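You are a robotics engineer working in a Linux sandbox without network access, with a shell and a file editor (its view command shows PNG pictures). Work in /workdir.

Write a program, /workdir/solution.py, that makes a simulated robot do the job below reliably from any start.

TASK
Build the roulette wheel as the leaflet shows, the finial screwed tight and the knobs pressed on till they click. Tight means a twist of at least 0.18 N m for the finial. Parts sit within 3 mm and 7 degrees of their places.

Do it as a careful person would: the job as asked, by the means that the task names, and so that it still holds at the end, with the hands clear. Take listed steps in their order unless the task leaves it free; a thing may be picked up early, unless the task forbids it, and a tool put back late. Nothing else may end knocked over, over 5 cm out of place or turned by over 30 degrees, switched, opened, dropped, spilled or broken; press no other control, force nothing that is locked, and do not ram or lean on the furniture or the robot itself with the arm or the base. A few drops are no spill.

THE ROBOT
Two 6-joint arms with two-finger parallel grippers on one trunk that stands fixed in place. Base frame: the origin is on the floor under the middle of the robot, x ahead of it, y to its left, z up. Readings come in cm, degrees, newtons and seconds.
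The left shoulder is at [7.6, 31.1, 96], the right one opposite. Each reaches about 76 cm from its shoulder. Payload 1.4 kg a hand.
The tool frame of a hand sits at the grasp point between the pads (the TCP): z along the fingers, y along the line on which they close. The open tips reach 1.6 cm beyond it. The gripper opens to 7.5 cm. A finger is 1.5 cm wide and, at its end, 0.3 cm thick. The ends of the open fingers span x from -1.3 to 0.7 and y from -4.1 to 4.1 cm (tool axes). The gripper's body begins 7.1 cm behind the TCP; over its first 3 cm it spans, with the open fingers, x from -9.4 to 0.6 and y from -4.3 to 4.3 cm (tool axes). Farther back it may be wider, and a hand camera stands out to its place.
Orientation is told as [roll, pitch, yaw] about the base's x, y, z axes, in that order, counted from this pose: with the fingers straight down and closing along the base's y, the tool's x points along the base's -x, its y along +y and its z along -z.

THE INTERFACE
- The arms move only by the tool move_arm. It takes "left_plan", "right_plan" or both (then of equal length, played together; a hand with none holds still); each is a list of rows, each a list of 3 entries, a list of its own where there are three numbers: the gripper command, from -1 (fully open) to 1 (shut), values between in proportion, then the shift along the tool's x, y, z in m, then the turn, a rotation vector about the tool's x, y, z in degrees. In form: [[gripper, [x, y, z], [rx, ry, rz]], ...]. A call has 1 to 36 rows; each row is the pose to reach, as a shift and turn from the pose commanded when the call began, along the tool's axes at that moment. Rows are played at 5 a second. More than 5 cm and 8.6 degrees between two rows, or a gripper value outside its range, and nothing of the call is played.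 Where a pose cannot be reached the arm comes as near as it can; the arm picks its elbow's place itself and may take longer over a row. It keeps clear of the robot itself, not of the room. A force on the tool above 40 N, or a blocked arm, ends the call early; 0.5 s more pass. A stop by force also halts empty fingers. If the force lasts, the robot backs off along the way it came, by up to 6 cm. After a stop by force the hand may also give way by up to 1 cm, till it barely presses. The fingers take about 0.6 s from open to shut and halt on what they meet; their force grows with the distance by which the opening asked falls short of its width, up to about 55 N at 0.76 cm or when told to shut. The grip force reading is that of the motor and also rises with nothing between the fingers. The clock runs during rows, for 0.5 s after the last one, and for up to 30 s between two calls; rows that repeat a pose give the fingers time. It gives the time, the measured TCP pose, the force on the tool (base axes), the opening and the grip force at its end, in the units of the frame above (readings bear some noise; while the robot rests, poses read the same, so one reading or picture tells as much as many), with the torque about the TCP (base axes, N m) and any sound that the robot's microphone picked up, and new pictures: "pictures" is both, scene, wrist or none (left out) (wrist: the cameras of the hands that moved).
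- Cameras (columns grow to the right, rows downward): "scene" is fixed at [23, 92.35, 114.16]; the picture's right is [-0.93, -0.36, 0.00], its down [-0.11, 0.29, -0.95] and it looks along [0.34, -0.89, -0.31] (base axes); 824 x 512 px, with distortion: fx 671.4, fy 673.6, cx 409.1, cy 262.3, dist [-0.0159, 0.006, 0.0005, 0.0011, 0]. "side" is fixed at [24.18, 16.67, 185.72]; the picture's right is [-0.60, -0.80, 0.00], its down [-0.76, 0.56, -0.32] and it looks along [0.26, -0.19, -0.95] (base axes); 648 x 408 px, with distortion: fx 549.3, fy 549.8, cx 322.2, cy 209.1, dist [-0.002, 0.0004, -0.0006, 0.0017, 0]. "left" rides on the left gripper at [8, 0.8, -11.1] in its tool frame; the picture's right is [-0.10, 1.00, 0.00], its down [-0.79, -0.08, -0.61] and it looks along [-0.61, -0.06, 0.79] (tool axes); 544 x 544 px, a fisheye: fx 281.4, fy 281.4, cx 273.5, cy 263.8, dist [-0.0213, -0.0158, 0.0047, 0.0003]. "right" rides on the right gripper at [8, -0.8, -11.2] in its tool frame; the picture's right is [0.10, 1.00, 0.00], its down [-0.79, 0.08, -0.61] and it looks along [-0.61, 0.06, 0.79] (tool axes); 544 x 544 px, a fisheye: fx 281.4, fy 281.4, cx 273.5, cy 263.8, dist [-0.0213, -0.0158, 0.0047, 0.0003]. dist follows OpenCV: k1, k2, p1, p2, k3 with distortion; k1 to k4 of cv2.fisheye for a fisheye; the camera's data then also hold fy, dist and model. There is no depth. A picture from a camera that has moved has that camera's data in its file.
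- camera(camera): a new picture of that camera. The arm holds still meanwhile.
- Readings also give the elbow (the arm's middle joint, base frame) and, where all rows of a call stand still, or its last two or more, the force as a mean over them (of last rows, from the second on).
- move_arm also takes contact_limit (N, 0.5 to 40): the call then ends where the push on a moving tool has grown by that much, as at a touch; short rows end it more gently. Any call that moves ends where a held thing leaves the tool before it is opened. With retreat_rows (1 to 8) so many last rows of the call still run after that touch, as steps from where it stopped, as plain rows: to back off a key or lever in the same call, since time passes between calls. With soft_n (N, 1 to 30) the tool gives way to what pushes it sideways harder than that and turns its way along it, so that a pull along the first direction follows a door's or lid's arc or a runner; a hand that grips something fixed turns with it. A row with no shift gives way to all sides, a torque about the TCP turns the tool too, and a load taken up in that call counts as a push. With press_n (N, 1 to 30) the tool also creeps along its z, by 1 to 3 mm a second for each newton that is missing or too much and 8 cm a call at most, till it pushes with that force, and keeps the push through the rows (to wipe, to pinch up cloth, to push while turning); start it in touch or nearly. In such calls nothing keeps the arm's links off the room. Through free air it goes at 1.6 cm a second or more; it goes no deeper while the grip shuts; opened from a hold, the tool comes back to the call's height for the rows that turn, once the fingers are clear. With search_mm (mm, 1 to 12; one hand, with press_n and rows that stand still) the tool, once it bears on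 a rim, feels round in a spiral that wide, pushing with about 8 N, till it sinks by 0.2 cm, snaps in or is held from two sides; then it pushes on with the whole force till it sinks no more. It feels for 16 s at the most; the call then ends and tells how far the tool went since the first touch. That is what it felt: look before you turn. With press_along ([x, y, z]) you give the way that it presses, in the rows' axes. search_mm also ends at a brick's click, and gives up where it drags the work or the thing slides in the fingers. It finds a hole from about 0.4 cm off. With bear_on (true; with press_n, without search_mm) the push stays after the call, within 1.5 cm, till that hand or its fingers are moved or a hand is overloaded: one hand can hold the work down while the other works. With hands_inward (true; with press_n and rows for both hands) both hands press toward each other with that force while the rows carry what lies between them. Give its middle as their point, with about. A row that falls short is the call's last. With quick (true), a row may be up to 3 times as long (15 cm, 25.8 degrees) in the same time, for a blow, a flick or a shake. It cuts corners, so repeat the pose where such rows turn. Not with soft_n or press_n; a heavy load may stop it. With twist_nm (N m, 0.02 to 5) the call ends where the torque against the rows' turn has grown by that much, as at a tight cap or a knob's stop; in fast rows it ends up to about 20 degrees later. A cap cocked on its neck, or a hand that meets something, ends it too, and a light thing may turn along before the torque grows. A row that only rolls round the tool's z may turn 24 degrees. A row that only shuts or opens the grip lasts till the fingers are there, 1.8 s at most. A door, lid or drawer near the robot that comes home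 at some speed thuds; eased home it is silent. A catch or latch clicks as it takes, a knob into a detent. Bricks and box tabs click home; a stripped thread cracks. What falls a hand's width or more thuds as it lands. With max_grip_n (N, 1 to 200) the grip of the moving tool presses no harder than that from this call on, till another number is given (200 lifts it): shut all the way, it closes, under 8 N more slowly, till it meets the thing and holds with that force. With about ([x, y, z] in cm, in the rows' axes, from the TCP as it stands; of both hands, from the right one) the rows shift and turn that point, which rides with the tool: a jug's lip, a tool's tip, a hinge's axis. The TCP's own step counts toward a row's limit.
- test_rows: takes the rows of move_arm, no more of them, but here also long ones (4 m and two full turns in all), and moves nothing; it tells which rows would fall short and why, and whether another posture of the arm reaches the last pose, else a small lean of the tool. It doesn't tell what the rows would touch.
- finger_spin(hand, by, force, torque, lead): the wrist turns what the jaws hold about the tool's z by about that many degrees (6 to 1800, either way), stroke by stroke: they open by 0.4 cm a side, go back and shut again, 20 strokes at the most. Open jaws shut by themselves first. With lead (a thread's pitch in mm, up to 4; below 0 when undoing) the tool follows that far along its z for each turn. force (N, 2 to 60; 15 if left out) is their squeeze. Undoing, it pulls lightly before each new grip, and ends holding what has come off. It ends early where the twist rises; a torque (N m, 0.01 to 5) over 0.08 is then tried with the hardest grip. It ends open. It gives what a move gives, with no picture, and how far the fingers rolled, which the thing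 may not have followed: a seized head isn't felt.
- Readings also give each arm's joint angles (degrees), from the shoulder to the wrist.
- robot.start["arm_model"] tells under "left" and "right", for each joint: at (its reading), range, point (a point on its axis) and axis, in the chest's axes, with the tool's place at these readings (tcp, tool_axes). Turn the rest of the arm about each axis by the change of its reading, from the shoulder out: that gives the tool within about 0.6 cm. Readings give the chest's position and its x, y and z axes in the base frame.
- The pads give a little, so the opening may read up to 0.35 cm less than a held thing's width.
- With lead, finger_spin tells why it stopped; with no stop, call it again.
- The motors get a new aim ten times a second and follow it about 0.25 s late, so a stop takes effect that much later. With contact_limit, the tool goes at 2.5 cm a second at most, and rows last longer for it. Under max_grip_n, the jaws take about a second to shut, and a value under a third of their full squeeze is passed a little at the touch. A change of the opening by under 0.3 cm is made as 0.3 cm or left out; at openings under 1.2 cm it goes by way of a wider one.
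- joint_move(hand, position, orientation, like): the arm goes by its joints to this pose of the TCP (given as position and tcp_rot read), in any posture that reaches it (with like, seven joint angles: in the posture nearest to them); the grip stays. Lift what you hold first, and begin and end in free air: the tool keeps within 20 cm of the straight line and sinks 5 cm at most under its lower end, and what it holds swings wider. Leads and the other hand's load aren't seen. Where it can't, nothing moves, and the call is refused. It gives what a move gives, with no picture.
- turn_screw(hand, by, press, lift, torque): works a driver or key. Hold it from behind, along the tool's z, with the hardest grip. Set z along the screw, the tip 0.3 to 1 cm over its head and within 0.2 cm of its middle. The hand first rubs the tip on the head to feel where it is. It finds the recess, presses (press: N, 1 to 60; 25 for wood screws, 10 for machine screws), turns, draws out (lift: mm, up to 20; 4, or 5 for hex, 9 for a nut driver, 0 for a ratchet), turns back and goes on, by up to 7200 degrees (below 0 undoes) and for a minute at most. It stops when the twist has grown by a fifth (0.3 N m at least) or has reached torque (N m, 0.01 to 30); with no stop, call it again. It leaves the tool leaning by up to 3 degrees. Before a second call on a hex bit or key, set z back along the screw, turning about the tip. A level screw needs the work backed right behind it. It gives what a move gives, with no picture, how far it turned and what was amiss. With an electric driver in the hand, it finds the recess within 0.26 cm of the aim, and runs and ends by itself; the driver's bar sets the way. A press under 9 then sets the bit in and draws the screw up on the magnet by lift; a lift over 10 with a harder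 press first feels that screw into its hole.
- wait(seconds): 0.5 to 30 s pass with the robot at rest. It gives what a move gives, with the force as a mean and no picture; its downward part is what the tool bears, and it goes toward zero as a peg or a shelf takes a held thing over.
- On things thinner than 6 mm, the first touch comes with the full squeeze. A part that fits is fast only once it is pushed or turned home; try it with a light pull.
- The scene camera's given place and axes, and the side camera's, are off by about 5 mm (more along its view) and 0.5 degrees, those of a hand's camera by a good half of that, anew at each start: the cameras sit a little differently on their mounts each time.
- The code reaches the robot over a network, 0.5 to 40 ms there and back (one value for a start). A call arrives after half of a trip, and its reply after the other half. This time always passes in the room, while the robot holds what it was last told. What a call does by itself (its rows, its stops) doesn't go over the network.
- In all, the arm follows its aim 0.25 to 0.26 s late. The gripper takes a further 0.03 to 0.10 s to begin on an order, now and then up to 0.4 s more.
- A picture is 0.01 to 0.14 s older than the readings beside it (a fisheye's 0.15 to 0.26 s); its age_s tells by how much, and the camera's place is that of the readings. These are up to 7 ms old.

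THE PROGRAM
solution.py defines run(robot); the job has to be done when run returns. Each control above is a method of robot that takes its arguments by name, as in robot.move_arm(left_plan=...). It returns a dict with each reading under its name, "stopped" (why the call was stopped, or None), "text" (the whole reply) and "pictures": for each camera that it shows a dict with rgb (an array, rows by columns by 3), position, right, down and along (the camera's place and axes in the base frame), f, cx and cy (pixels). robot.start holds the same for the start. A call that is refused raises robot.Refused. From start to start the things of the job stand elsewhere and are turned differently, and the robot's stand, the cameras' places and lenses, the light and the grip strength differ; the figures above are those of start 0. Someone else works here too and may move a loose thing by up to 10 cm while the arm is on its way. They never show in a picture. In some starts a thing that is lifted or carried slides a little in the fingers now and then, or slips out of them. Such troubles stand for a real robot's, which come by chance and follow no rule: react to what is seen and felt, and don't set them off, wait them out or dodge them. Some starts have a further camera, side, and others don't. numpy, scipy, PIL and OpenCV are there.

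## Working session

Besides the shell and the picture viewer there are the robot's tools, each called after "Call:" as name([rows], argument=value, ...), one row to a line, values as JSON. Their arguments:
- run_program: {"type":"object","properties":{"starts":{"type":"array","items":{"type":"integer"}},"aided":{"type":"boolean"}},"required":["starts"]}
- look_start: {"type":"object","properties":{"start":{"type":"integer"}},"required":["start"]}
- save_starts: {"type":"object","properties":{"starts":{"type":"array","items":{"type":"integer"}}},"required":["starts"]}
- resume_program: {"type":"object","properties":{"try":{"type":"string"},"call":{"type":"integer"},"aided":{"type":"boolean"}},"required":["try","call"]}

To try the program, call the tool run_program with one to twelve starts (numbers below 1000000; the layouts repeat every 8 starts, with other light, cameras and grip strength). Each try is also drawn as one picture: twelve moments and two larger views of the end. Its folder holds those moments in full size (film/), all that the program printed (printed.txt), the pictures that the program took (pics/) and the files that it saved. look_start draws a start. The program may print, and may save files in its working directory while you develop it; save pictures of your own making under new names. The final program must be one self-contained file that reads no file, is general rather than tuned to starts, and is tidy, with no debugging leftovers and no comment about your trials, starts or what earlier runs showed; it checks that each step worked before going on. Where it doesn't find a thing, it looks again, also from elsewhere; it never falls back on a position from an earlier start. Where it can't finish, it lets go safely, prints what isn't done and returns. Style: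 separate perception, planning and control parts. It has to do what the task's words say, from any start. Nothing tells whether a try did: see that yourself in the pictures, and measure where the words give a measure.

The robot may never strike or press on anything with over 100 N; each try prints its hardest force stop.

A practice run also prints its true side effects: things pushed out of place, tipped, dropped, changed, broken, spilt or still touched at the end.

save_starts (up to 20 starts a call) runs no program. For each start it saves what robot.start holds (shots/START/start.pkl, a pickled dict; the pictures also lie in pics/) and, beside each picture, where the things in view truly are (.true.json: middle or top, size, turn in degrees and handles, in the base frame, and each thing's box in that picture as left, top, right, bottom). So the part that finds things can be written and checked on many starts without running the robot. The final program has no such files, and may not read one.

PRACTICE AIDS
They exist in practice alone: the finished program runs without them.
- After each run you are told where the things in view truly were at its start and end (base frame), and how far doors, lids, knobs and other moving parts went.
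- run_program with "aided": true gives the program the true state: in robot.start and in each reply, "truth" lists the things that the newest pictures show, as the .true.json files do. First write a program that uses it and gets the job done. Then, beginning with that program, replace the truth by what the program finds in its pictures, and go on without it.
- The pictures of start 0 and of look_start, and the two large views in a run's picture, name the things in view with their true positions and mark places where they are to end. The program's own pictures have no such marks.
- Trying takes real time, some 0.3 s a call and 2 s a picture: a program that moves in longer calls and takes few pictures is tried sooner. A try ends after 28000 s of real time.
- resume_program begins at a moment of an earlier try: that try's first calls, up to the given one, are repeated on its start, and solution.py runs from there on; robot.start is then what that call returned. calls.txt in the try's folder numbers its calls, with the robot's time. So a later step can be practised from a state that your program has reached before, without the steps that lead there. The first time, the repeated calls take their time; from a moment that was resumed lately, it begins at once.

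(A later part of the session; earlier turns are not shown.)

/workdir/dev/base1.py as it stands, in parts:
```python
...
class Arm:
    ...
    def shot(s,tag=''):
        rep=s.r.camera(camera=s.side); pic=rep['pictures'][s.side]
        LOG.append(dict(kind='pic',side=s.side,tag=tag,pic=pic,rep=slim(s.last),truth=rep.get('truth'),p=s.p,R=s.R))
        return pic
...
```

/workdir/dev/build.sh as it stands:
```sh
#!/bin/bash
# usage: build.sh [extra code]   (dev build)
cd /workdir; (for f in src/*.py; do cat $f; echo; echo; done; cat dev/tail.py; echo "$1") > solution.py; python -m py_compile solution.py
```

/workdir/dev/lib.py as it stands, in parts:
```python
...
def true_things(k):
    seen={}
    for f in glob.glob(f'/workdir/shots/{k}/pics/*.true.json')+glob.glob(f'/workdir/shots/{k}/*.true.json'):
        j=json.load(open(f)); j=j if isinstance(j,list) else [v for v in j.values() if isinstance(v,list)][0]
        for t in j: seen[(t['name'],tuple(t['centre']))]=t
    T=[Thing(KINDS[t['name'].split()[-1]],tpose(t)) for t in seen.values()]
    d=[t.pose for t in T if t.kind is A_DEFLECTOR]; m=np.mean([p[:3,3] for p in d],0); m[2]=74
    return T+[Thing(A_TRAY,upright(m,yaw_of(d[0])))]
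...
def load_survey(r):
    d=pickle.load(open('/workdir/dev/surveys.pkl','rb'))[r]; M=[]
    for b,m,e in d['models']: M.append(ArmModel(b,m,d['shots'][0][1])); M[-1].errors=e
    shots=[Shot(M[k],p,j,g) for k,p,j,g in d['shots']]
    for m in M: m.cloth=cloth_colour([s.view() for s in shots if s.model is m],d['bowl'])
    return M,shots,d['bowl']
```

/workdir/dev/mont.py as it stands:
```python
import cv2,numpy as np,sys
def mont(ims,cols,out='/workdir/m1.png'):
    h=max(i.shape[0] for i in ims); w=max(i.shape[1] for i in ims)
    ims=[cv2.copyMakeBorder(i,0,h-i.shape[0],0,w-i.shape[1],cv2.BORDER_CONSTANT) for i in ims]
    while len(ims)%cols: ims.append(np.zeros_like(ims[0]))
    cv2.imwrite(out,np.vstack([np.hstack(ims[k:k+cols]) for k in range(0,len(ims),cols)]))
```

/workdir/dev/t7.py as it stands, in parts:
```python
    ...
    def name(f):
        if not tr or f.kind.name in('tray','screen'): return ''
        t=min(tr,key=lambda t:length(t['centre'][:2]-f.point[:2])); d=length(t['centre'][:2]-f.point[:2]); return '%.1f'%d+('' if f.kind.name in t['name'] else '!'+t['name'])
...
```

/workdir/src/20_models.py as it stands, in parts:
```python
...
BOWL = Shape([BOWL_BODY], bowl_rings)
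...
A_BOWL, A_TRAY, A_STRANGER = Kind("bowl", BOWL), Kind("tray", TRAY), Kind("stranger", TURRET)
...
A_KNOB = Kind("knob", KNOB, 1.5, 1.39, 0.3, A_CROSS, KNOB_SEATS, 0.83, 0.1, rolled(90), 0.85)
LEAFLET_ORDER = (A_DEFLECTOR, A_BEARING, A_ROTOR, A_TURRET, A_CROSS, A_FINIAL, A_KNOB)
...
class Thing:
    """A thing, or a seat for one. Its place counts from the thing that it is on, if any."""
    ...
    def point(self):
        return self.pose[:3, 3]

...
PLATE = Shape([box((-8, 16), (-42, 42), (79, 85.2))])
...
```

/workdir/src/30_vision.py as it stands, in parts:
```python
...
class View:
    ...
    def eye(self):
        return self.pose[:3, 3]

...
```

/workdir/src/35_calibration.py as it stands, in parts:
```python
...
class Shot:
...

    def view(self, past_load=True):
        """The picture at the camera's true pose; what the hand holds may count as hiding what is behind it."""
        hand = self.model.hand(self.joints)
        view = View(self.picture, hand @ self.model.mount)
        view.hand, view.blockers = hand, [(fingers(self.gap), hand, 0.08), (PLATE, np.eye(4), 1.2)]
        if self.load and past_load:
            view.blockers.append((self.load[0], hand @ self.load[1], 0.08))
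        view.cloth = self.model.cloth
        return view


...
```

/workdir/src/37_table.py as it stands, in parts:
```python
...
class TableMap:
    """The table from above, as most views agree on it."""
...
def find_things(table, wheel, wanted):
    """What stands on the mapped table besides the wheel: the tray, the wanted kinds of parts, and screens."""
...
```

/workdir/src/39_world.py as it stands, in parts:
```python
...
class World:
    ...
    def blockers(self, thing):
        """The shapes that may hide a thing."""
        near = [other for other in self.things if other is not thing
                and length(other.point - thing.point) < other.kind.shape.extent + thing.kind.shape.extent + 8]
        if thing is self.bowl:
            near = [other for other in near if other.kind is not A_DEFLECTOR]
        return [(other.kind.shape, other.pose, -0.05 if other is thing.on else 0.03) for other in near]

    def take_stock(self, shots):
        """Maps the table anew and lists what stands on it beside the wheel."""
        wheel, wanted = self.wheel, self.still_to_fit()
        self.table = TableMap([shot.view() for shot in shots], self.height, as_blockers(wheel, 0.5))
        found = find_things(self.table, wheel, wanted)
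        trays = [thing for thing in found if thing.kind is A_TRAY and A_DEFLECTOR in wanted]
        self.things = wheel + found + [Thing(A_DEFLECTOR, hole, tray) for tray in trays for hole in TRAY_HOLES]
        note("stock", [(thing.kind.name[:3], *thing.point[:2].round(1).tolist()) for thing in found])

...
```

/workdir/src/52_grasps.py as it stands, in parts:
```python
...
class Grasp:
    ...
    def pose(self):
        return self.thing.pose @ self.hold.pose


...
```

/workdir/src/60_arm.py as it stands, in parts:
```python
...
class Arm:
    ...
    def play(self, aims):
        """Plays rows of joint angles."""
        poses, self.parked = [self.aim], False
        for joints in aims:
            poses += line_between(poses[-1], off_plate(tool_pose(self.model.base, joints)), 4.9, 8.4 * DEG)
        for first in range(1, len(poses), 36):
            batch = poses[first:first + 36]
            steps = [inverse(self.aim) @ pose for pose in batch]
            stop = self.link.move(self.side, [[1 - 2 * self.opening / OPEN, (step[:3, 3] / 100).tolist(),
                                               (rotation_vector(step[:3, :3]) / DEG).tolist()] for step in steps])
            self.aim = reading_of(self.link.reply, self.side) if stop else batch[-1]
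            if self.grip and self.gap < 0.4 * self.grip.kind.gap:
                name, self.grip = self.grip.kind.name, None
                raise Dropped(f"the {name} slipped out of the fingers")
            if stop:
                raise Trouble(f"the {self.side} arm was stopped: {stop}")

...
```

```bash
cd /workdir; cat src/85_* src/90_* dev/tail.py
```

```text
class Turner:
    """Turns the finial, the rotor by it, and the bowl by its rim."""

    def __init__(self, cell, fitter):
        self.cell, self.world, self.fitter = cell, cell.world, fitter
        self.idle_twist, self.tries = 0.0, 0

    def surround(self, arm, finial, yaw, lean, tipped=np.eye(4)):
        """Brings the open hand round the finial; gives a function from the hand's yaw to its pose there."""
        tracker = Tracker(self.world, finial, spread(0.4, 0.3, 0.8 * DEG, 1 * DEG), tipped @ finial.pose)

        def hand(yaw):
            return frame(tracker.pose[:3, 3], tipped[:3, :3]) @ grasp_pose(A_FINIAL, np.eye(4), yaw, lean)

        space = Space(self.world, arm)
        self.cell.travel(arm, space.highest(hand(yaw), 4.5))
        arm.opening = A_FINIAL.opening + 0.4
        for rise in (4, 1.6, 0):
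            arm.settle(space.highest(hand(yaw), rise), 0.12 + 0.1 * rise, 0.15 + 0.1 * rise)
            shot = arm.shoot()
            if not tracker.update(shot.view()):
                raise Missing(finial, shot)
        return hand, tracker

    @staticmethod
    def grip_finial(arm):
        arm.set_grip(0)
        if abs(arm.gap - A_FINIAL.gap) > 0.3:
            raise Trouble("the fingers have missed the finial")

    def run_down(self, finial):
        """Screws the finial down stroke by stroke, until it must be seated and the rotor turns with it."""
        stroke = plan_stroke(self.world, self.cell.arms, finial, 130 * DEG)
        arm, ends, twists = stroke.arm, [], []
        note("stroke", arm.side, stroke.lean / DEG, stroke.first / DEG, stroke.last / DEG)
        self.cell.park(arm.other)
        hand, tracker = self.surround(arm, finial, stroke.last, stroke.lean)
        for yaw in (stroke.last, stroke.first):
            arm.follow([hand(between) for between in np.linspace(hand_yaw(arm.hand), yaw, 30)], 2)
            arm.settle(hand(yaw))
            tracker.doubt = tracker.doubt + spread(0.12, 0.04, 0.3 * DEG, 0.1 * DEG)
            tracker.update(arm.shoot().view())
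            ends.append(np.r_[yaw, tracker.pose[:3, 3]])
        finial.found_at(tracker.pose)
        steps = np.linspace(ends[1], ends[0], 2 + int(stroke.span / (7.5 * DEG)))
        start = finial.place[2, 3]

        def aims(rows, push=0.0):
            height = finial.place[2, 3] - start - push
            return [arm.aim_for(grasp_pose(A_FINIAL, frame(row[1:] + height * UP), row[0], stroke.lean)) for row in rows]

        turns = (start - FINIAL_TIGHT) / THREAD_PITCH + 1.3
        for _ in range(math.ceil(turns * 2 * math.pi / stroke.span)):
            self.grip_finial(arm)
            arm.play(aims([*steps, steps[-1]], push=0.3))
            twists.append(arm.twist)
            note("stroke", arm.twist, arm.gap, step_between(hand(stroke.last), arm.hand) / np.repeat([1, DEG], 3))
            lowest = max(FINIAL_TIGHT, finial.place[2, 3] - THREAD_PITCH * stroke.span / (2 * math.pi))
            finial.place = raised(finial.place, lowest - finial.place[2, 3])
            arm.play(aims(steps[-1:]))
            arm.set_grip(A_FINIAL.opening)
            arm.play(aims([*steps[::-1], steps[0]]))
        self.idle_twist = max(0.0, float(np.median(twists)))
        self.cell.rise(arm, 4)

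    def tighten(self, finial):
        """Tightens the finial while the other hand holds the rotor down on the bowl."""
        stroke = plan_stroke(self.world, self.cell.arms, finial, 100 * DEG)
        brakes, self.tries = plan_brakes(self.world, stroke, finial), self.tries + 1
        if not brakes:
            raise Trouble("the other hand cannot hold the rotor")
        brake = brakes[3 * (self.tries - 1) % len(brakes)]
        worker, helper, rotor = stroke.arm, stroke.arm.other, finial.on
        self.cell.go(helper, raised(brake.pose, 3), 0)
        seen = Tracker(self.world, rotor, spread(0.6, 0.3, 0.4 * DEG, 1 * DEG))
        shot = helper.shoot()
        if not seen.update(shot.view()):
            raise Missing(rotor, shot)
        shift = seen.pose[:3, 3] - rotor.point
        pose, point, tipped = shifted(brake.pose, shift), brake.point + shift, rotor_tipped(rotor, brake.point)
        helper.settle(raised(pose, 0.7), 0.2, 0.3)
        forces = np.linspace(0, min(brake.strength, 14), 5)
        for force in forces[1:]:
            helper.press(raised(pose, -0.4), -force * UP, point)
        note("braking", forces[-1], step_between(pose, helper.hand) / np.repeat([1, DEG], 3))
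        try:
            self.world.finial_tight = self.twist_home(finial, brake.stroke, tipped)
            self.cell.rise(worker, 4)
        finally:
            for force in forces[2::-1]:
                helper.press(pose, -force * UP, point)
        self.cell.park(worker)
        self.cell.rise(helper, 3)
        if not self.world.finial_tight:
            raise Trouble("the finial does not come tight")

    def twist_home(self, finial, stroke, tipped):
        """Turns in small steps until the twist is well above what is asked; gives False if it never is."""
        arm, yaws = stroke.arm, np.arange(stroke.first, stroke.last - 0.01, -5 * DEG)
        hand, _ = self.surround(arm, finial, stroke.first, stroke.lean, tipped)
        for _ in range(12):
            arm.settle(hand(stroke.first))
            self.grip_finial(arm)
            twists = [0.0]
            for yaw in yaws[1:]:
                arm.play([arm.aim_for(hand(yaw))] * 3)
                twists.append(arm.twist - self.idle_twist)
                if min(twists[-2:]) > 0.28 or twists[-1] > 0.42:
                    break
            note("twists", self.idle_twist, np.array(twists))
            arm.relax()
            arm.set_grip(A_FINIAL.opening + 0.4)
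            if sorted(twists)[-2] > 0.24 or twists[-1] > 0.42:
                return True
            arm.follow([hand(back) for back in yaws[::-1]], 2)
        return False

    def spin(self, finial, angle):
        """Spins the rotor clockwise by its tight finial."""
        stroke = plan_stroke(self.world, self.cell.arms, finial, angle)
        arm, cross = stroke.arm, self.world.fitted(A_CROSS)[0]
        note("spin", arm.side, angle / DEG, stroke.span / DEG, stroke.lean / DEG)
        self.cell.park(arm.other)
        hand, _ = self.surround(arm, finial, stroke.first, stroke.lean)
        self.grip_finial(arm)
        arm.follow([hand(yaw) for yaw in np.linspace(stroke.first, stroke.last, 30)], 2)
        arm.set_grip(A_FINIAL.opening)
        cross.place = swung(cross.place, cross.place[:3, 3], -stroke.span)
        self.cell.rise(arm, 4)

    def find_cross(self):
        """Sees how the cross, with the knobs that it has so far, is turned."""
        cross, shape = self.world.fitted(A_CROSS)[0], cross_with_knobs(self.world.filled(A_KNOB))
        arm = min(self.cell.arms, key=lambda arm: length(cross.point - arm.model.base))
        doubt, blockers = spread(0.4, 0.3, 0.5 * DEG, 30 * DEG), as_blockers(self.world.fitted(A_FINIAL), 0.05)
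        for pose in close_poses(Space(self.world, arm), cross, 4):
            self.cell.go(arm, pose, OPEN)
            view = arm.shoot().view()
            matches = [locate(view, shape, swung(cross.pose, cross.point, quarter * DEG), doubt, blockers,
                              np.arange(-45, 45, 5) * DEG) for quarter in (0, 90, 180, 270)]
            match = max(matches, key=lambda match: match.score + 0.04 * (match is matches[0]))
            note("cross", np.array([m.score for m in matches]), step_between(cross.pose, match.pose) / np.repeat([1, DEG], 3))
            if match.score > 0.72:
                cross.found_at(match.pose)
                return
        raise Missing(self.world.bowl)

    def shift_bowl(self, shift):
        """Takes the bowl by its rim and slides it."""
        arm, bowl = shift.arm, self.world.bowl
        note("shift", arm.side, shift.bearing / DEG, shift.way, step_between(bowl.pose, shift.goal) / np.repeat([1, DEG], 3))
        tracker = Tracker(self.world, bowl, spread(0.5, 0.3, 0.4 * DEG, 2 * DEG))
        self.cell.go(arm, raised(rim_pose(bowl.pose, shift.bearing, shift.way), 3), RIM_OPENING)
        self.fitter.look(arm, tracker)
        pose = rim_pose(bowl.pose, shift.bearing, shift.way)
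        hold = inverse(bowl.pose) @ pose
        arm.settle(pose, 0.25, 0.25)
        arm.set_grip(0)
        if not 1.5 < arm.gap < 2.5:
            raise Trouble("the fingers have missed the bowl's rim")
        goal = shifted(shift.goal, (bowl.point[2] - shift.goal[2, 3]) * UP)
        arm.follow([place @ hold for place in line_between(bowl.pose, goal, 0.5, 2 * DEG)], 0.8)
        arm.relax()
        arm.set_grip(RIM_OPENING)
        moved = arm.hand @ inverse(hold)
        bowl.place = upright((*moved[:2, 3], self.world.height), yaw_of(moved))
        self.cell.rise(arm, 4)
        self.cell.seek_bowl()
class Job:
    """Builds the wheel in the leaflet's order, and picks up the thread again after a setback."""

    MOST_SETBACKS, MOST_SHIFTS = 20, 10

    def __init__(self, robot):
        self.cell = Cell(robot)
        self.world, self.arms = self.cell.world, self.cell.arms
        self.fitter = Fitter(self.cell)
        self.turner = Turner(self.cell, self.fitter)
        self.setbacks = self.shifts = 0
        self.cross_seen = False

    def build(self):
        if self.world.bowl is None:
            self.cell.survey()
        trouble = None
        while self.world.still_to_fit() or not self.world.finial_tight:
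            mark(self)
            try:
                if trouble:
                    trouble, cause = None, trouble
                    self.recover(cause)
                self.advance()
            except Trouble as new:
                note("TROUBLE", new, where())
                trouble, self.setbacks = new, self.setbacks + 1
                if self.setbacks > self.MOST_SETBACKS:
                    raise

    def advance(self):
        """Does the next piece of work."""
        kind = (self.world.still_to_fit() + [A_KNOB])[0]
        holder = next((arm for arm in self.arms if arm.grip), None)
        if holder:
            self.finish_carry(holder)
        elif kind is not A_DEFLECTOR and not middle_is_handy(self.world, self.arms) and self.draw_bowl_in():
            pass
        elif kind is A_KNOB and not self.world.finial_tight:
            self.screw()
        elif kind is not A_KNOB or self.present_pin():
            self.fetch(kind)

    def fetch(self, kind):
        """Takes a loose part toward its seat, unless the bowl has to be moved or the part stood up first."""
        loose = self.world.loose(kind)
        if not loose:
            raise Missing(Thing(kind, np.eye(4)))
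        if all(part.fallen for part in loose):
            plan = plan_righting(self.world, self.arms, loose[0])
        else:
            plan = plan_carry(self.world, self.arms, kind, 0.5)
            if kind is A_DEFLECTOR and plan.cost > FAIR_COST and any(part.on for part in loose) and self.turn_slots_near():
                return
            plan = plan if plan.take else plan_carry(self.world, self.arms, kind, -0.05)
        if not plan.take:
            raise Trouble(f"no arm can bring the {kind.name} to its seat")
        note("PLAN", kind.name, plan.take.arm.side, "%.1f" % plan.cost, "lean %.0f yaws %.0f %.0f" % (hand_lean(plan.take.pose) / DEG, hand_yaw(plan.take.pose) / DEG, hand_yaw(plan.put.pose) / DEG), plan.take.thing.point[:2], plan.put.thing.point)
        self.fitter.take(plan.take)
        self.fitter.put(plan.put)

    def finish_carry(self, arm):
        """Brings a part that is already in a hand to a seat, or else back to where it can be gripped anew."""
        grip, tries = arm.grip, arm.grip.setbacks
        grip.setbacks += 1
        seats = self.world.open_seats(grip.kind) if tries < 2 and not grip.home.fallen else []
        places = bare_places(self.world, grip.kind, [arm], arm.hand[:3, 3], 12)
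        for choice in (seats, [grip.home] if grip.home.on and tries < 3 else [], places[tries % 3::3], [grip.home]):
            grasp = plan_put(self.world, arm, choice)
            if grasp:
                return self.fitter.put(grasp)
        raise Trouble(f"there is no place to put the {grip.kind.name}")

    def shift_bowl(self, awkwardness, turns):
        shift = plan_shift(self.world, self.arms, awkwardness, turns) if self.shifts < self.MOST_SHIFTS else None
        if shift:
            self.shifts += 1
            self.turner.shift_bowl(shift)
        return shift is not None

    def turn_slots_near(self):
        part = self.world.loose(A_DEFLECTOR)[0]
        arm = min(self.arms, key=lambda arm: length(part.root.point - arm.model.base))
        return self.shift_bowl(slots_awkwardness(arm, self.world.open_seats(A_DEFLECTOR)), np.arange(-60, 61, 15) * DEG)

    def draw_bowl_in(self):
        parts = [thing.point for thing in self.world.loose(A_KNOB)] or [self.world.bowl.point]
        worker = min(self.arms, key=lambda arm: length(np.mean(parts + [self.world.bowl.point] * 4, axis=0) - arm.model.base))
        return self.shift_bowl(middle_awkwardness(worker), np.array([0, -15, 15]) * DEG)

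    def screw(self):
        finial, self.cross_seen = self.world.fitted(A_FINIAL)[0], False
        if finial.place[2, 3] > FINIAL_TIGHT + 0.01:
            self.turner.run_down(finial)
        else:
            self.turner.tighten(finial)

    def present_pin(self):
        """Gives True once the cross has been seen with an empty pin where a hand can press hard enough."""
        if not self.cross_seen:
            self.turner.find_cross()
            self.cross_seen = True
        angle = plan_spin(self.world, self.arms)
        if angle:
            self.cross_seen = False
            self.turner.spin(self.world.fitted(A_FINIAL)[0], angle)
        return not angle

    def back_off(self):
        """Takes both hands off the work; a part that is held stays held."""
        for arm in sorted(self.arms, key=lambda arm: -arm.hand[2, 3]):
            if not arm.parked:
                arm.relax()
                if not arm.grip and arm.opening == 0 and arm.gap > 0.3:
                    arm.set_grip(arm.gap + 1.5)
                self.cell.rise(arm, 4)

    def recover(self, trouble):
        """Brings what is known up to date after a setback."""
        self.back_off()
        self.cross_seen = False
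        if isinstance(trouble, Missing) and trouble.thing.root is self.world.bowl:
            self.cell.seek_bowl()
        elif isinstance(trouble, Missing) and trouble.thing.on:
            self.world.things.remove(trouble.thing)
        elif isinstance(trouble, (Missing, Dropped)):
            shots = self.cell.overview() + getattr(trouble, "shots", [])
            self.cell.find_bowl(shots)
            self.world.take_stock(shots)

    def stand_down(self):
        """Puts down what is held and takes the hands clear."""
        for arm in self.arms:
            for _ in range(2):
                try:
                    if arm.grip:
                        arm.grip.setbacks = 2
                        self.finish_carry(arm)
                    self.cell.park(arm)
                except Trouble:
                    with suppress(Trouble):
                        self.back_off()

    def left_undone(self):
        undone = [kind.name for kind in self.world.still_to_fit()]
        return undone + ["tightening the finial"] * (not self.world.finial_tight)


def run(robot):
    job = Job(robot)
    try:
        job.build()
    except Trouble as trouble:
        print(f"Stopped, as {trouble}. Not done: {', '.join(job.left_undone())}.")
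    else:
        print("The wheel is built.")
    job.stand_down()

# ---------------- dev harness ----------------
import pickle, os, time, traceback, copy, sys, glob
np.set_printoptions(precision=2,suppress=True,linewidth=200)
LOG=[]; T0=time.time(); BASE=[0]; SHOTLOG=[]
def note(*a,quiet=False):
    s=' '.join(('%.2f'%x if isinstance(x,float) else str(x)) for x in a)
    with open('quiet.txt' if quiet else 'notes.txt','a') as f: f.write('[%d %.0fs] '%(BASE[0]+len(LOG),time.time()-T0)+s+'\n')
def where(): return ' <'.join('%s:%d'%(f.name,f.lineno) for f in traceback.extract_tb(sys.exc_info()[2])[::-1][:5])
class Recorder:
    def __init__(s,robot): s._r=robot; s.start=robot.start; s.Refused=robot.Refused
    def __getattr__(s,name):
        if name.startswith('_'): raise AttributeError(name)
        f=getattr(s._r,name)
        def call(**kw):
            try: rep=f(**kw)
            except s.Refused as e: note('REFUSED',e); raise
            keep={k:v for k,v in rep.items() if k not in('scene','side','left','right')}
            LOG.append(name)
            with open('log.pkl','ab') as g: pickle.dump((name,kw,keep),g)
            if rep.get('stopped'): note('STOPPED',name,rep['stopped'])
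            if rep.get('heard'): note('HEARD',rep['heard'])
            for l in rep['text'].split('\n'):
                if 'out of reach' in l: note('SHORT',l[:200])
            return rep
        return call
def named():
    N={id(v):k for k,v in globals().items() if isinstance(v,(Shape,Lathe,Convex,Kind)) or (isinstance(v,type) and v.__module__==__name__)}
    return N
def mark(job):
    N=named()
    class Pick(pickle.Pickler):
        def persistent_id(s,o): return 'robot' if isinstance(o,Recorder) else N.get(id(o))
    n=BASE[0]+len(LOG); T=job.world.table; keep=T.views,T.points; T.views=T.points=None
    with open('ck_%d.pkl'%n,'wb') as f: Pick(f).dump(job)
    T.views,T.points=keep
def restore(path,robot):
    class U(pickle.Unpickler):
        def persistent_load(s,k): return robot if k=='robot' else globals()[k]
    job=U(open(path,'rb')).load(); T=job.world.table; T.points=T.place(np.dstack(np.meshgrid(*map(np.arange,T.SIZE)))); return job
real_run=run
def run(robot):
    r=Recorder(robot); pickle.dump(robot.start,open('log.pkl','wb'))
    try:
        if robot.start.get('time',0)>0.5 and RESUME:
            t=robot.start['time']; path=[p for p in RESUME if abs(restore('../'+p,r).cell.link.reply['time']-t)<1.5 or len(RESUME)==1][0]
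            job=restore('../'+path,r); BASE[0]=int(path.split('_')[-1][:-4]); keep=Job
            globals()['Job']=lambda robot:job; job.MOST_SETBACKS=job.setbacks+MORE
            if 'main' in globals(): return main(job)
        else: Job.MOST_SETBACKS=MORE
        real_run(r); note('END')
    except Exception: note(traceback.format_exc()); print(traceback.format_exc()[-600:])
RESUME=[]; MORE=10
```

```bash
cd /workdir/dev; cat t7.py; cat lib.py; cat t12.py
```

```text
exec(open('lib.py').read())
runs=['038_start104','038_start105','038_start106','038_start109','038_start110','038_start111']
ims=[]; V='-v' in sys.argv
if not V: note=lambda *a:0
W=[k for k in LEAFLET_ORDER for _ in k.seats]
for r in [runs[2],runs[3]] if V else runs:
    M,shots,B=load_survey(r); t=time.time(); bowl=Thing(A_BOWL,B)
    if '-10' in sys.argv: shots=shots[:10]
    T=TableMap([s.view() for s in shots],B[2,3],[(BOWL,B,.5)]); t1=time.time()
    F=find_things(T,[bowl],W)
    tr=[t for _,_,rep in load_log(r)[1] for t in rep.get('truth') or []]
    def name(f):
        if not tr or f.kind.name in('tray','screen'): return ''
        t=min(tr,key=lambda t:length(t['centre'][:2]-f.point[:2])); d=length(t['centre'][:2]-f.point[:2]); return '%.1f'%d+('' if f.kind.name in t['name'] else '!'+t['name'])
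    print(r,'%.1f %.1f'%(t1-t,time.time()-t1),[f.kind.name[:3]+' '+name(f) for f in F])
    im=cv2.cvtColor((T.odd*200).astype(np.uint8),cv2.COLOR_GRAY2BGR); im[~T.top,0]=90
    for f in F:
        cv2.putText(im,f.kind.name[:2],tuple(((f.pose[:2,3]-T.CORNER)/.25).astype(int).tolist()),0,.4,(0,0,255))
        if f.kind.name=='screen': c=f.kind.shape.corners; cv2.polylines(im,[((carry(f.pose,c[:len(c)//2])[:,:2]-T.CORNER)/.25).astype(np.int32)],True,(0,255,0))
    ims.append(im[20:-60,:290])
cv2.imwrite('../m1.png',np.hstack(ims))
"""loads src modules into one namespace for dev scripts"""
import glob,os,pickle,sys,time
for _f in sorted(glob.glob('/workdir/src/*.py')): exec(compile(open(_f).read(),_f,'exec'),globals())
np.set_printoptions(precision=2,suppress=True,linewidth=200)
from mont import mont
def crop(view,P,r,size=400,matches=(),gamma=0.7):
    u=view.project(np.array(P,float)); h=2*r*281/length(view.eye-P); s=size/h
    M=np.array([[s,0,size/2-s*u[0]],[0,s,size/2-s*u[1]]])
    im=cv2.warpAffine((255*(view.rgb[:,:,::-1]/255.)**gamma).astype(np.uint8),M,(size,size),flags=cv2.INTER_CUBIC)
    for m in matches:
        if m.outline is None: continue
        px=view.project(carry(m.pose,m.outline.rows[:,:3])) @M[:,:2].T+M[:,2]
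        for p,w in zip(px,m.weights): cv2.circle(im,tuple(np.round(p*8).astype(int)),12,(0,0,255) if w>.4 else (255,0,0),-1,cv2.LINE_AA,3)
        cv2.putText(im,'%.2f'%m.score,(2,14),0,.5,(255,255,255))
    return im
BASES={'left':np.array([6,30,96.]),'right':np.array([6,-30,96.])}
def read_pose_(rep,side): return frame(rep[side+'_position'],Rotation.from_euler('xyz',rep[side+'_tcp_rot'],degrees=True).as_matrix()@HAND_DOWN)
def cam_pose_(pic):
    u,_,vt=np.linalg.svd(np.array([pic['right'],pic['down'],pic['along']],float).T); return frame(pic['position'],u@vt)
def logpics(run,tag=None): return [e for e in pickle.load(open(f'/workdir/runs/{run}/log.pkl','rb')) if e['kind']=='pic' and (tag is None or e['tag']==tag)]
import traceback
def note(*a,quiet=False): print(*a)
def load_ck(run,name,robot=None):
    class U(pickle.Unpickler):
        def persistent_load(s,k): return robot if k=='robot' else globals()[k]
    return U(open(f'/workdir/runs/{run}/ck_{name}.pkl','rb')).load()
def load_log(run):
    f=open(f'/workdir/runs/{run}/log.pkl','rb'); first=pickle.load(f)
    if not isinstance(first,dict): return first
    L=[]
    while True:
        try: L.append(pickle.load(f))
        except Exception: return first,L
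class ReplayEnd(Exception): pass
class Replay:
    class Refused(Exception): pass
    def __init__(s,run,at=0):
        s.start,s.log=load_log(run); s.i=at
    def __getattr__(s,name):
        if name.startswith('_'): raise AttributeError(name)
        def call(**kw):
            if s.i>=len(s.log) or s.log[s.i][0]!=name: raise ReplayEnd((s.i,name))
            s.i+=1; return s.log[s.i-1][2]
        return call
import json
KINDS={'bowl':A_BOWL,'bearing':A_BEARING,'rotor':A_ROTOR,'turret':A_TURRET,'cross':A_CROSS,'deflector':A_DEFLECTOR,'finial':A_FINIAL,'knob':A_KNOB}
def tpose(t): return upright([*t['centre'][:2],t['foot_top_z'][0]],t['yaw']*DEG)
def true_things(k):
    seen={}
    for f in glob.glob(f'/workdir/shots/{k}/pics/*.true.json')+glob.glob(f'/workdir/shots/{k}/*.true.json'):
        j=json.load(open(f)); j=j if isinstance(j,list) else [v for v in j.values() if isinstance(v,list)][0]
        for t in j: seen[(t['name'],tuple(t['centre']))]=t
    T=[Thing(KINDS[t['name'].split()[-1]],tpose(t)) for t in seen.values()]
    d=[t.pose for t in T if t.kind is A_DEFLECTOR]; m=np.mean([p[:3,3] for p in d],0); m[2]=74
    return T+[Thing(A_TRAY,upright(m,yaw_of(d[0])))]
def ideal(side): return ArmModel(BASES[side],frame((8,.8 if side=='left' else -.8,-11.1)),None)
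def load_survey(r):
    d=pickle.load(open('/workdir/dev/surveys.pkl','rb'))[r]; M=[]
    for b,m,e in d['models']: M.append(ArmModel(b,m,d['shots'][0][1])); M[-1].errors=e
    shots=[Shot(M[k],p,j,g) for k,p,j,g in d['shots']]
    for m in M: m.cloth=cloth_colour([s.view() for s in shots if s.model is m],d['bowl'])
    return M,shots,d['bowl']
s=open('t10.py').read().replace("'038_start104','038_start105','038_start106','038_start109','038_start110','038_start111'","'038_start105',").replace("out.append('NO '+k.name)","""out.append('NO '+k.name)
            for a in A:
                for th in W.loose(k)+W.open_seats(k):
                    R=Reach(W,a,th,0); print(a.side,th.point,[(round(hand_lean(g.pose)/DEG),round(hand_yaw(g.pose)/DEG),round(float(g.cost),1)) for g in R.best(6)])
            print([p.point[:2] for p in bare_places(W,k,A,W.bowl.point,5)],[p.point[:2] for p in bare_places(W,k,A[:1]*2,W.bowl.point,5)])""")
exec(s)
```

```bash
cd /workdir/dev; python t7.py 2>&1 | tail; sed -i 's/(PLATE, np.eye(4), 1.2)\]$/(PLATE, np.eye(4), 1.2)]/' ../src/35_calibration.py; grep -n "PLATE, np.eye" ../src/*.py
```

```text
038_start104 1.4 2.6 ['rot 1.4', 'tra ', 'cro 1.5', 'scr ', 'tur 1.1', 'fin 1.2', 'bea 1.1', 'kno 3.7!finial', 'kno 11.8!handle cross', 'kno 1.4', 'kno 1.5']
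038_start105 1.3 3.0 ['rot 1.1', 'tra ', 'cro 0.7', 'scr ', 'tur 0.6', 'fin 0.6', 'bea 0.6', 'kno 0.7', 'kno 12.4!handle cross', 'kno 11.1!handle cross']
038_start106 1.3 3.3 ['rot 1.3', 'tra ', 'cro 1.4', 'scr ', 'tur 1.1', 'fin 1.0', 'bea 1.0', 'kno 1.6', 'kno 1.1', 'kno 5.9!finial', 'kno 10.2!finial']
038_start109 1.3 3.2 ['rot 0.6', 'tra ', 'cro 0.7', 'scr ', 'tur 0.3', 'fin 0.5', 'bea 0.5', 'kno 0.3', 'kno 0.5', 'kno 6.8!ball bearing', 'kno 14.0!handle cross', 'str 32.0!handle cross']
038_start110 1.2 2.9 ['rot 1.2', 'tra ', 'cro 0.9', 'scr ', 'tur 0.9', 'fin 0.7', 'bea 0.8', 'kno 0.8', 'kno 4.5!turret', 'kno 0.8', 'kno 13.4']
038_start111 1.2 3.2 ['rot 1.0', 'tra ', 'cro 0.8', 'scr ', 'tur 0.6', 'fin 0.4', 'bea 0.7', 'kno 8.6', 'kno 4.4', 'kno 0.4', 'kno 0.5']
../src/35_calibration.py:72:        view.hand, view.blockers = hand, [(fingers(self.gap), hand, 0.08), (PLATE, np.eye(4), 1.2)]
../src/55_views.py:29:        view.pose, view.blockers = pose @ space.model.mount, [(fingers(OPEN), pose, 0), (PLATE, np.eye(4), 0)]
../src/55_views.py:50:        view.pose, view.blockers = pose @ space.model.mount, [(fingers(OPEN), pose, 0.5), (PLATE, np.eye(4), 1.2)]
```

```bash
cd /workdir/dev; cat > t13.py <<'E'
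exec(open('lib.py').read())
W=[k for k in LEAFLET_ORDER for _ in k.seats]
M,shots,B=load_survey('038_start105'); bowl=Thing(A_BOWL,B); ims=[]
print([(t.kind.name,t.point[:2]) for t in true_things(1) if t.kind is A_KNOB])
for mg in (1.2,0.5):
    V=[s.view() for s in shots]
    for v in V: v.blockers[1]=(PLATE,np.eye(4),mg)
    T=TableMap(V,B[2,3],[(BOWL,B,.5)]); F=find_things(T,[bowl],W); print([(f.kind.name,f.point[:2]) for f in F if f.kind is A_KNOB])
    im=cv2.cvtColor((T.odd*200).astype(np.uint8),cv2.COLOR_GRAY2BGR); im[~T.top,0]=90
    for f in F: cv2.putText(im,f.kind.name[:2],tuple(((f.pose[:2,3]-T.CORNER)/.25).astype(int).tolist()),0,.4,(0,0,255))
    ims.append(cv2.resize(im[300:560,:200],None,fx=2.5,fy=2.5))
cv2.imwrite('../m1.png',np.hstack(ims))
E
python t13.py
```

```text
[('knob', array([17.4, 20.2])), ('knob', array([20.9, 18.1]))]
large rotor 0.8390821218490601 [ 71.5 -10.5]
large tray 0.8981164693832397 [ 59.75 -25.75]
large cross 0.9720333814620972 [32.75 23.  ]
spot [27.   14.75] 4 [ 7.97 10.42  6.72  2.49 -4.33] [ 0.97  0.99  1.    1.   -0.15]
spot [23.  7.] 4 [  5.36   5.09   6.5    2.41 -13.02] [ 0.66  0.54  0.98  1.   -0.45]
spot [17.   12.25] 3 [ 4.04  3.04  3.71  2.41 -1.25] [ 0.53  0.27  0.51  0.8  -0.04]
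spot [20.25 18.25] 4 [ -3.29  -4.36  -1.24   2.03 -18.19] [-0.4  -0.42 -0.18  0.83 -0.61]
spot [31.25 35.5 ] 4 [ -3.26  -5.41  -1.5    2.09 -23.9 ] [-0.4  -0.49 -0.21  0.78 -0.81]
spot [25.25 30.75] 4 [ -3.    -4.81  -1.63   1.93 -20.37] [-0.37 -0.46 -0.24  0.75 -0.69]
spot [ 89.  -24.5] 4 [ -6.57  -7.77  -6.27  -3.   -17.72] [-0.97 -0.7  -0.85 -0.96 -0.65]
[('knob', array([20.22, 18.01])), ('knob', array([31.31, 35.12])), ('knob', array([25.37, 30.53]))]
large rotor 0.8390821218490601 [ 71.5 -10.5]
large tray 0.8981164693832397 [ 59.75 -25.75]
large cross 0.9720333814620972 [32.75 23.  ]
spot [27.   14.75] 4 [ 7.97 10.42  6.72  2.49 -4.33] [ 0.97  0.99  1.    1.   -0.15]
spot [23.  7.] 4 [  5.36   5.09   6.5    2.41 -13.02] [ 0.66  0.54  0.98  1.   -0.45]
spot [17.   12.25] 4 [5.68 5.33 4.82 2.02 1.43] [0.7  0.54 0.72 0.82 0.05]
spot [20.25 18.25] 4 [ -3.29  -4.36  -1.24   2.03 -18.19] [-0.4  -0.42 -0.18  0.83 -0.61]
spot [16.75 20.25] 4 [-1.98 -3.41 -1.33  1.96 -8.74] [-0.23 -0.31 -0.19  0.75 -0.29]
spot [31.25 35.5 ] 4 [ -3.26  -5.41  -1.5    2.09 -23.9 ] [-0.4  -0.49 -0.21  0.78 -0.81]
spot [25.25 30.75] 4 [ -3.    -4.81  -1.63   1.93 -20.37] [-0.37 -0.46 -0.24  0.75 -0.69]
spot [ 89.  -24.5] 4 [ -6.57  -7.77  -6.27  -3.   -17.72] [-0.97 -0.7  -0.85 -0.96 -0.65]
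[('knob', array([20.22, 18.01])), ('knob', array([16.71, 20.23])), ('knob', array([31.31, 35.12])), ('knob', array([25.37, 30.53]))]
```

View /workdir/m1.png

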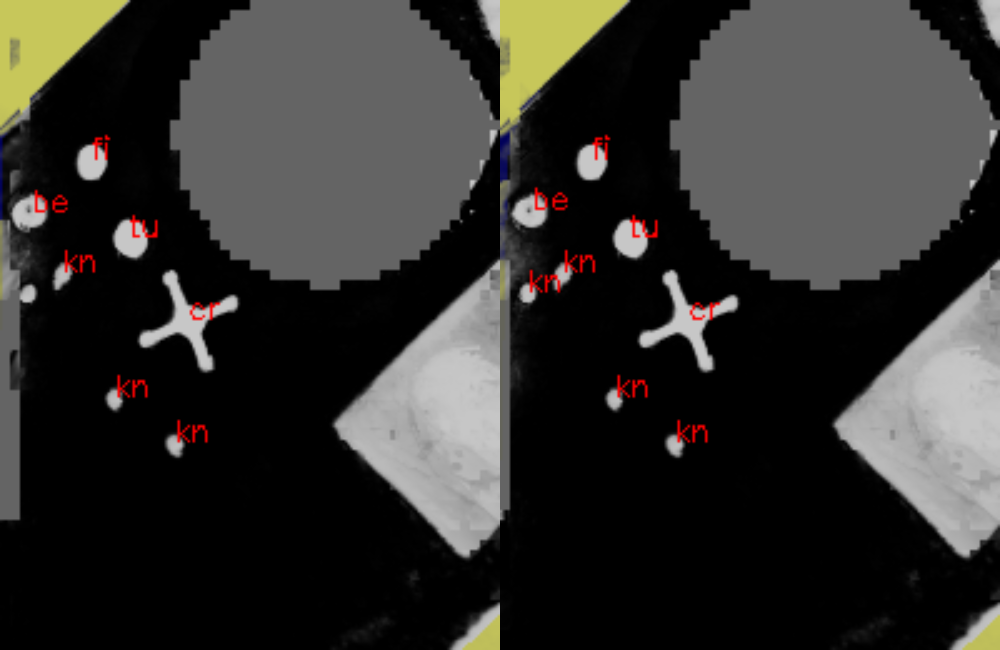

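```bash
cd /workdir; python - <<'E'
import re
p='src/35_calibration.py'; s=open(p).read()
s=s.replace('def view(self, past_load=True):','def view(self, past_load=True, plate_margin=1.2):').replace('(PLATE, np.eye(4), 1.2)]','(PLATE, np.eye(4), plate_margin)]')
open(p,'w').write(s)
p='src/39_world.py'; s=open(p).read()
s=s.replace('TableMap([shot.view() for shot in shots]','TableMap([shot.view(plate_margin=0.5) for shot in shots]')
open(p,'w').write(s)
p='src/60_arm.py'; s=open(p).read()
s=s.replace('''            if self.grip and self.gap < 0.4 * self.grip.kind.gap:''','''            if self.grip and (self.gap < 0.4 * self.grip.kind.gap or "left the tool" in (stop or "")):''')
open(p,'w').write(s)
E
grep -h -B1 -A3 "STOPPED" runs/043_start115/notes.txt | head -20; dev/build.sh
```

```text
[80 146s] held 0.85 0.78 [ 0.02 -0.02 -0.01 -1.   -0.77 -0.  ]
[81 148s] STOPPED move_arm stopped in row 8 (right hand): the held thing left the tool; the commanded pose is now the measured one
[81 148s] TROUBLE the deflector slipped out of the fingers play:1954 <follow:1960 <travel:2016 <go:2021 <seat:2219
[115 180s] bowl [ 0.    0.06 -0.17 -0.04 -0.12 -0.1 ]
[115 180s] large rotor 0.86 [ 44.25 -61.25]
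```

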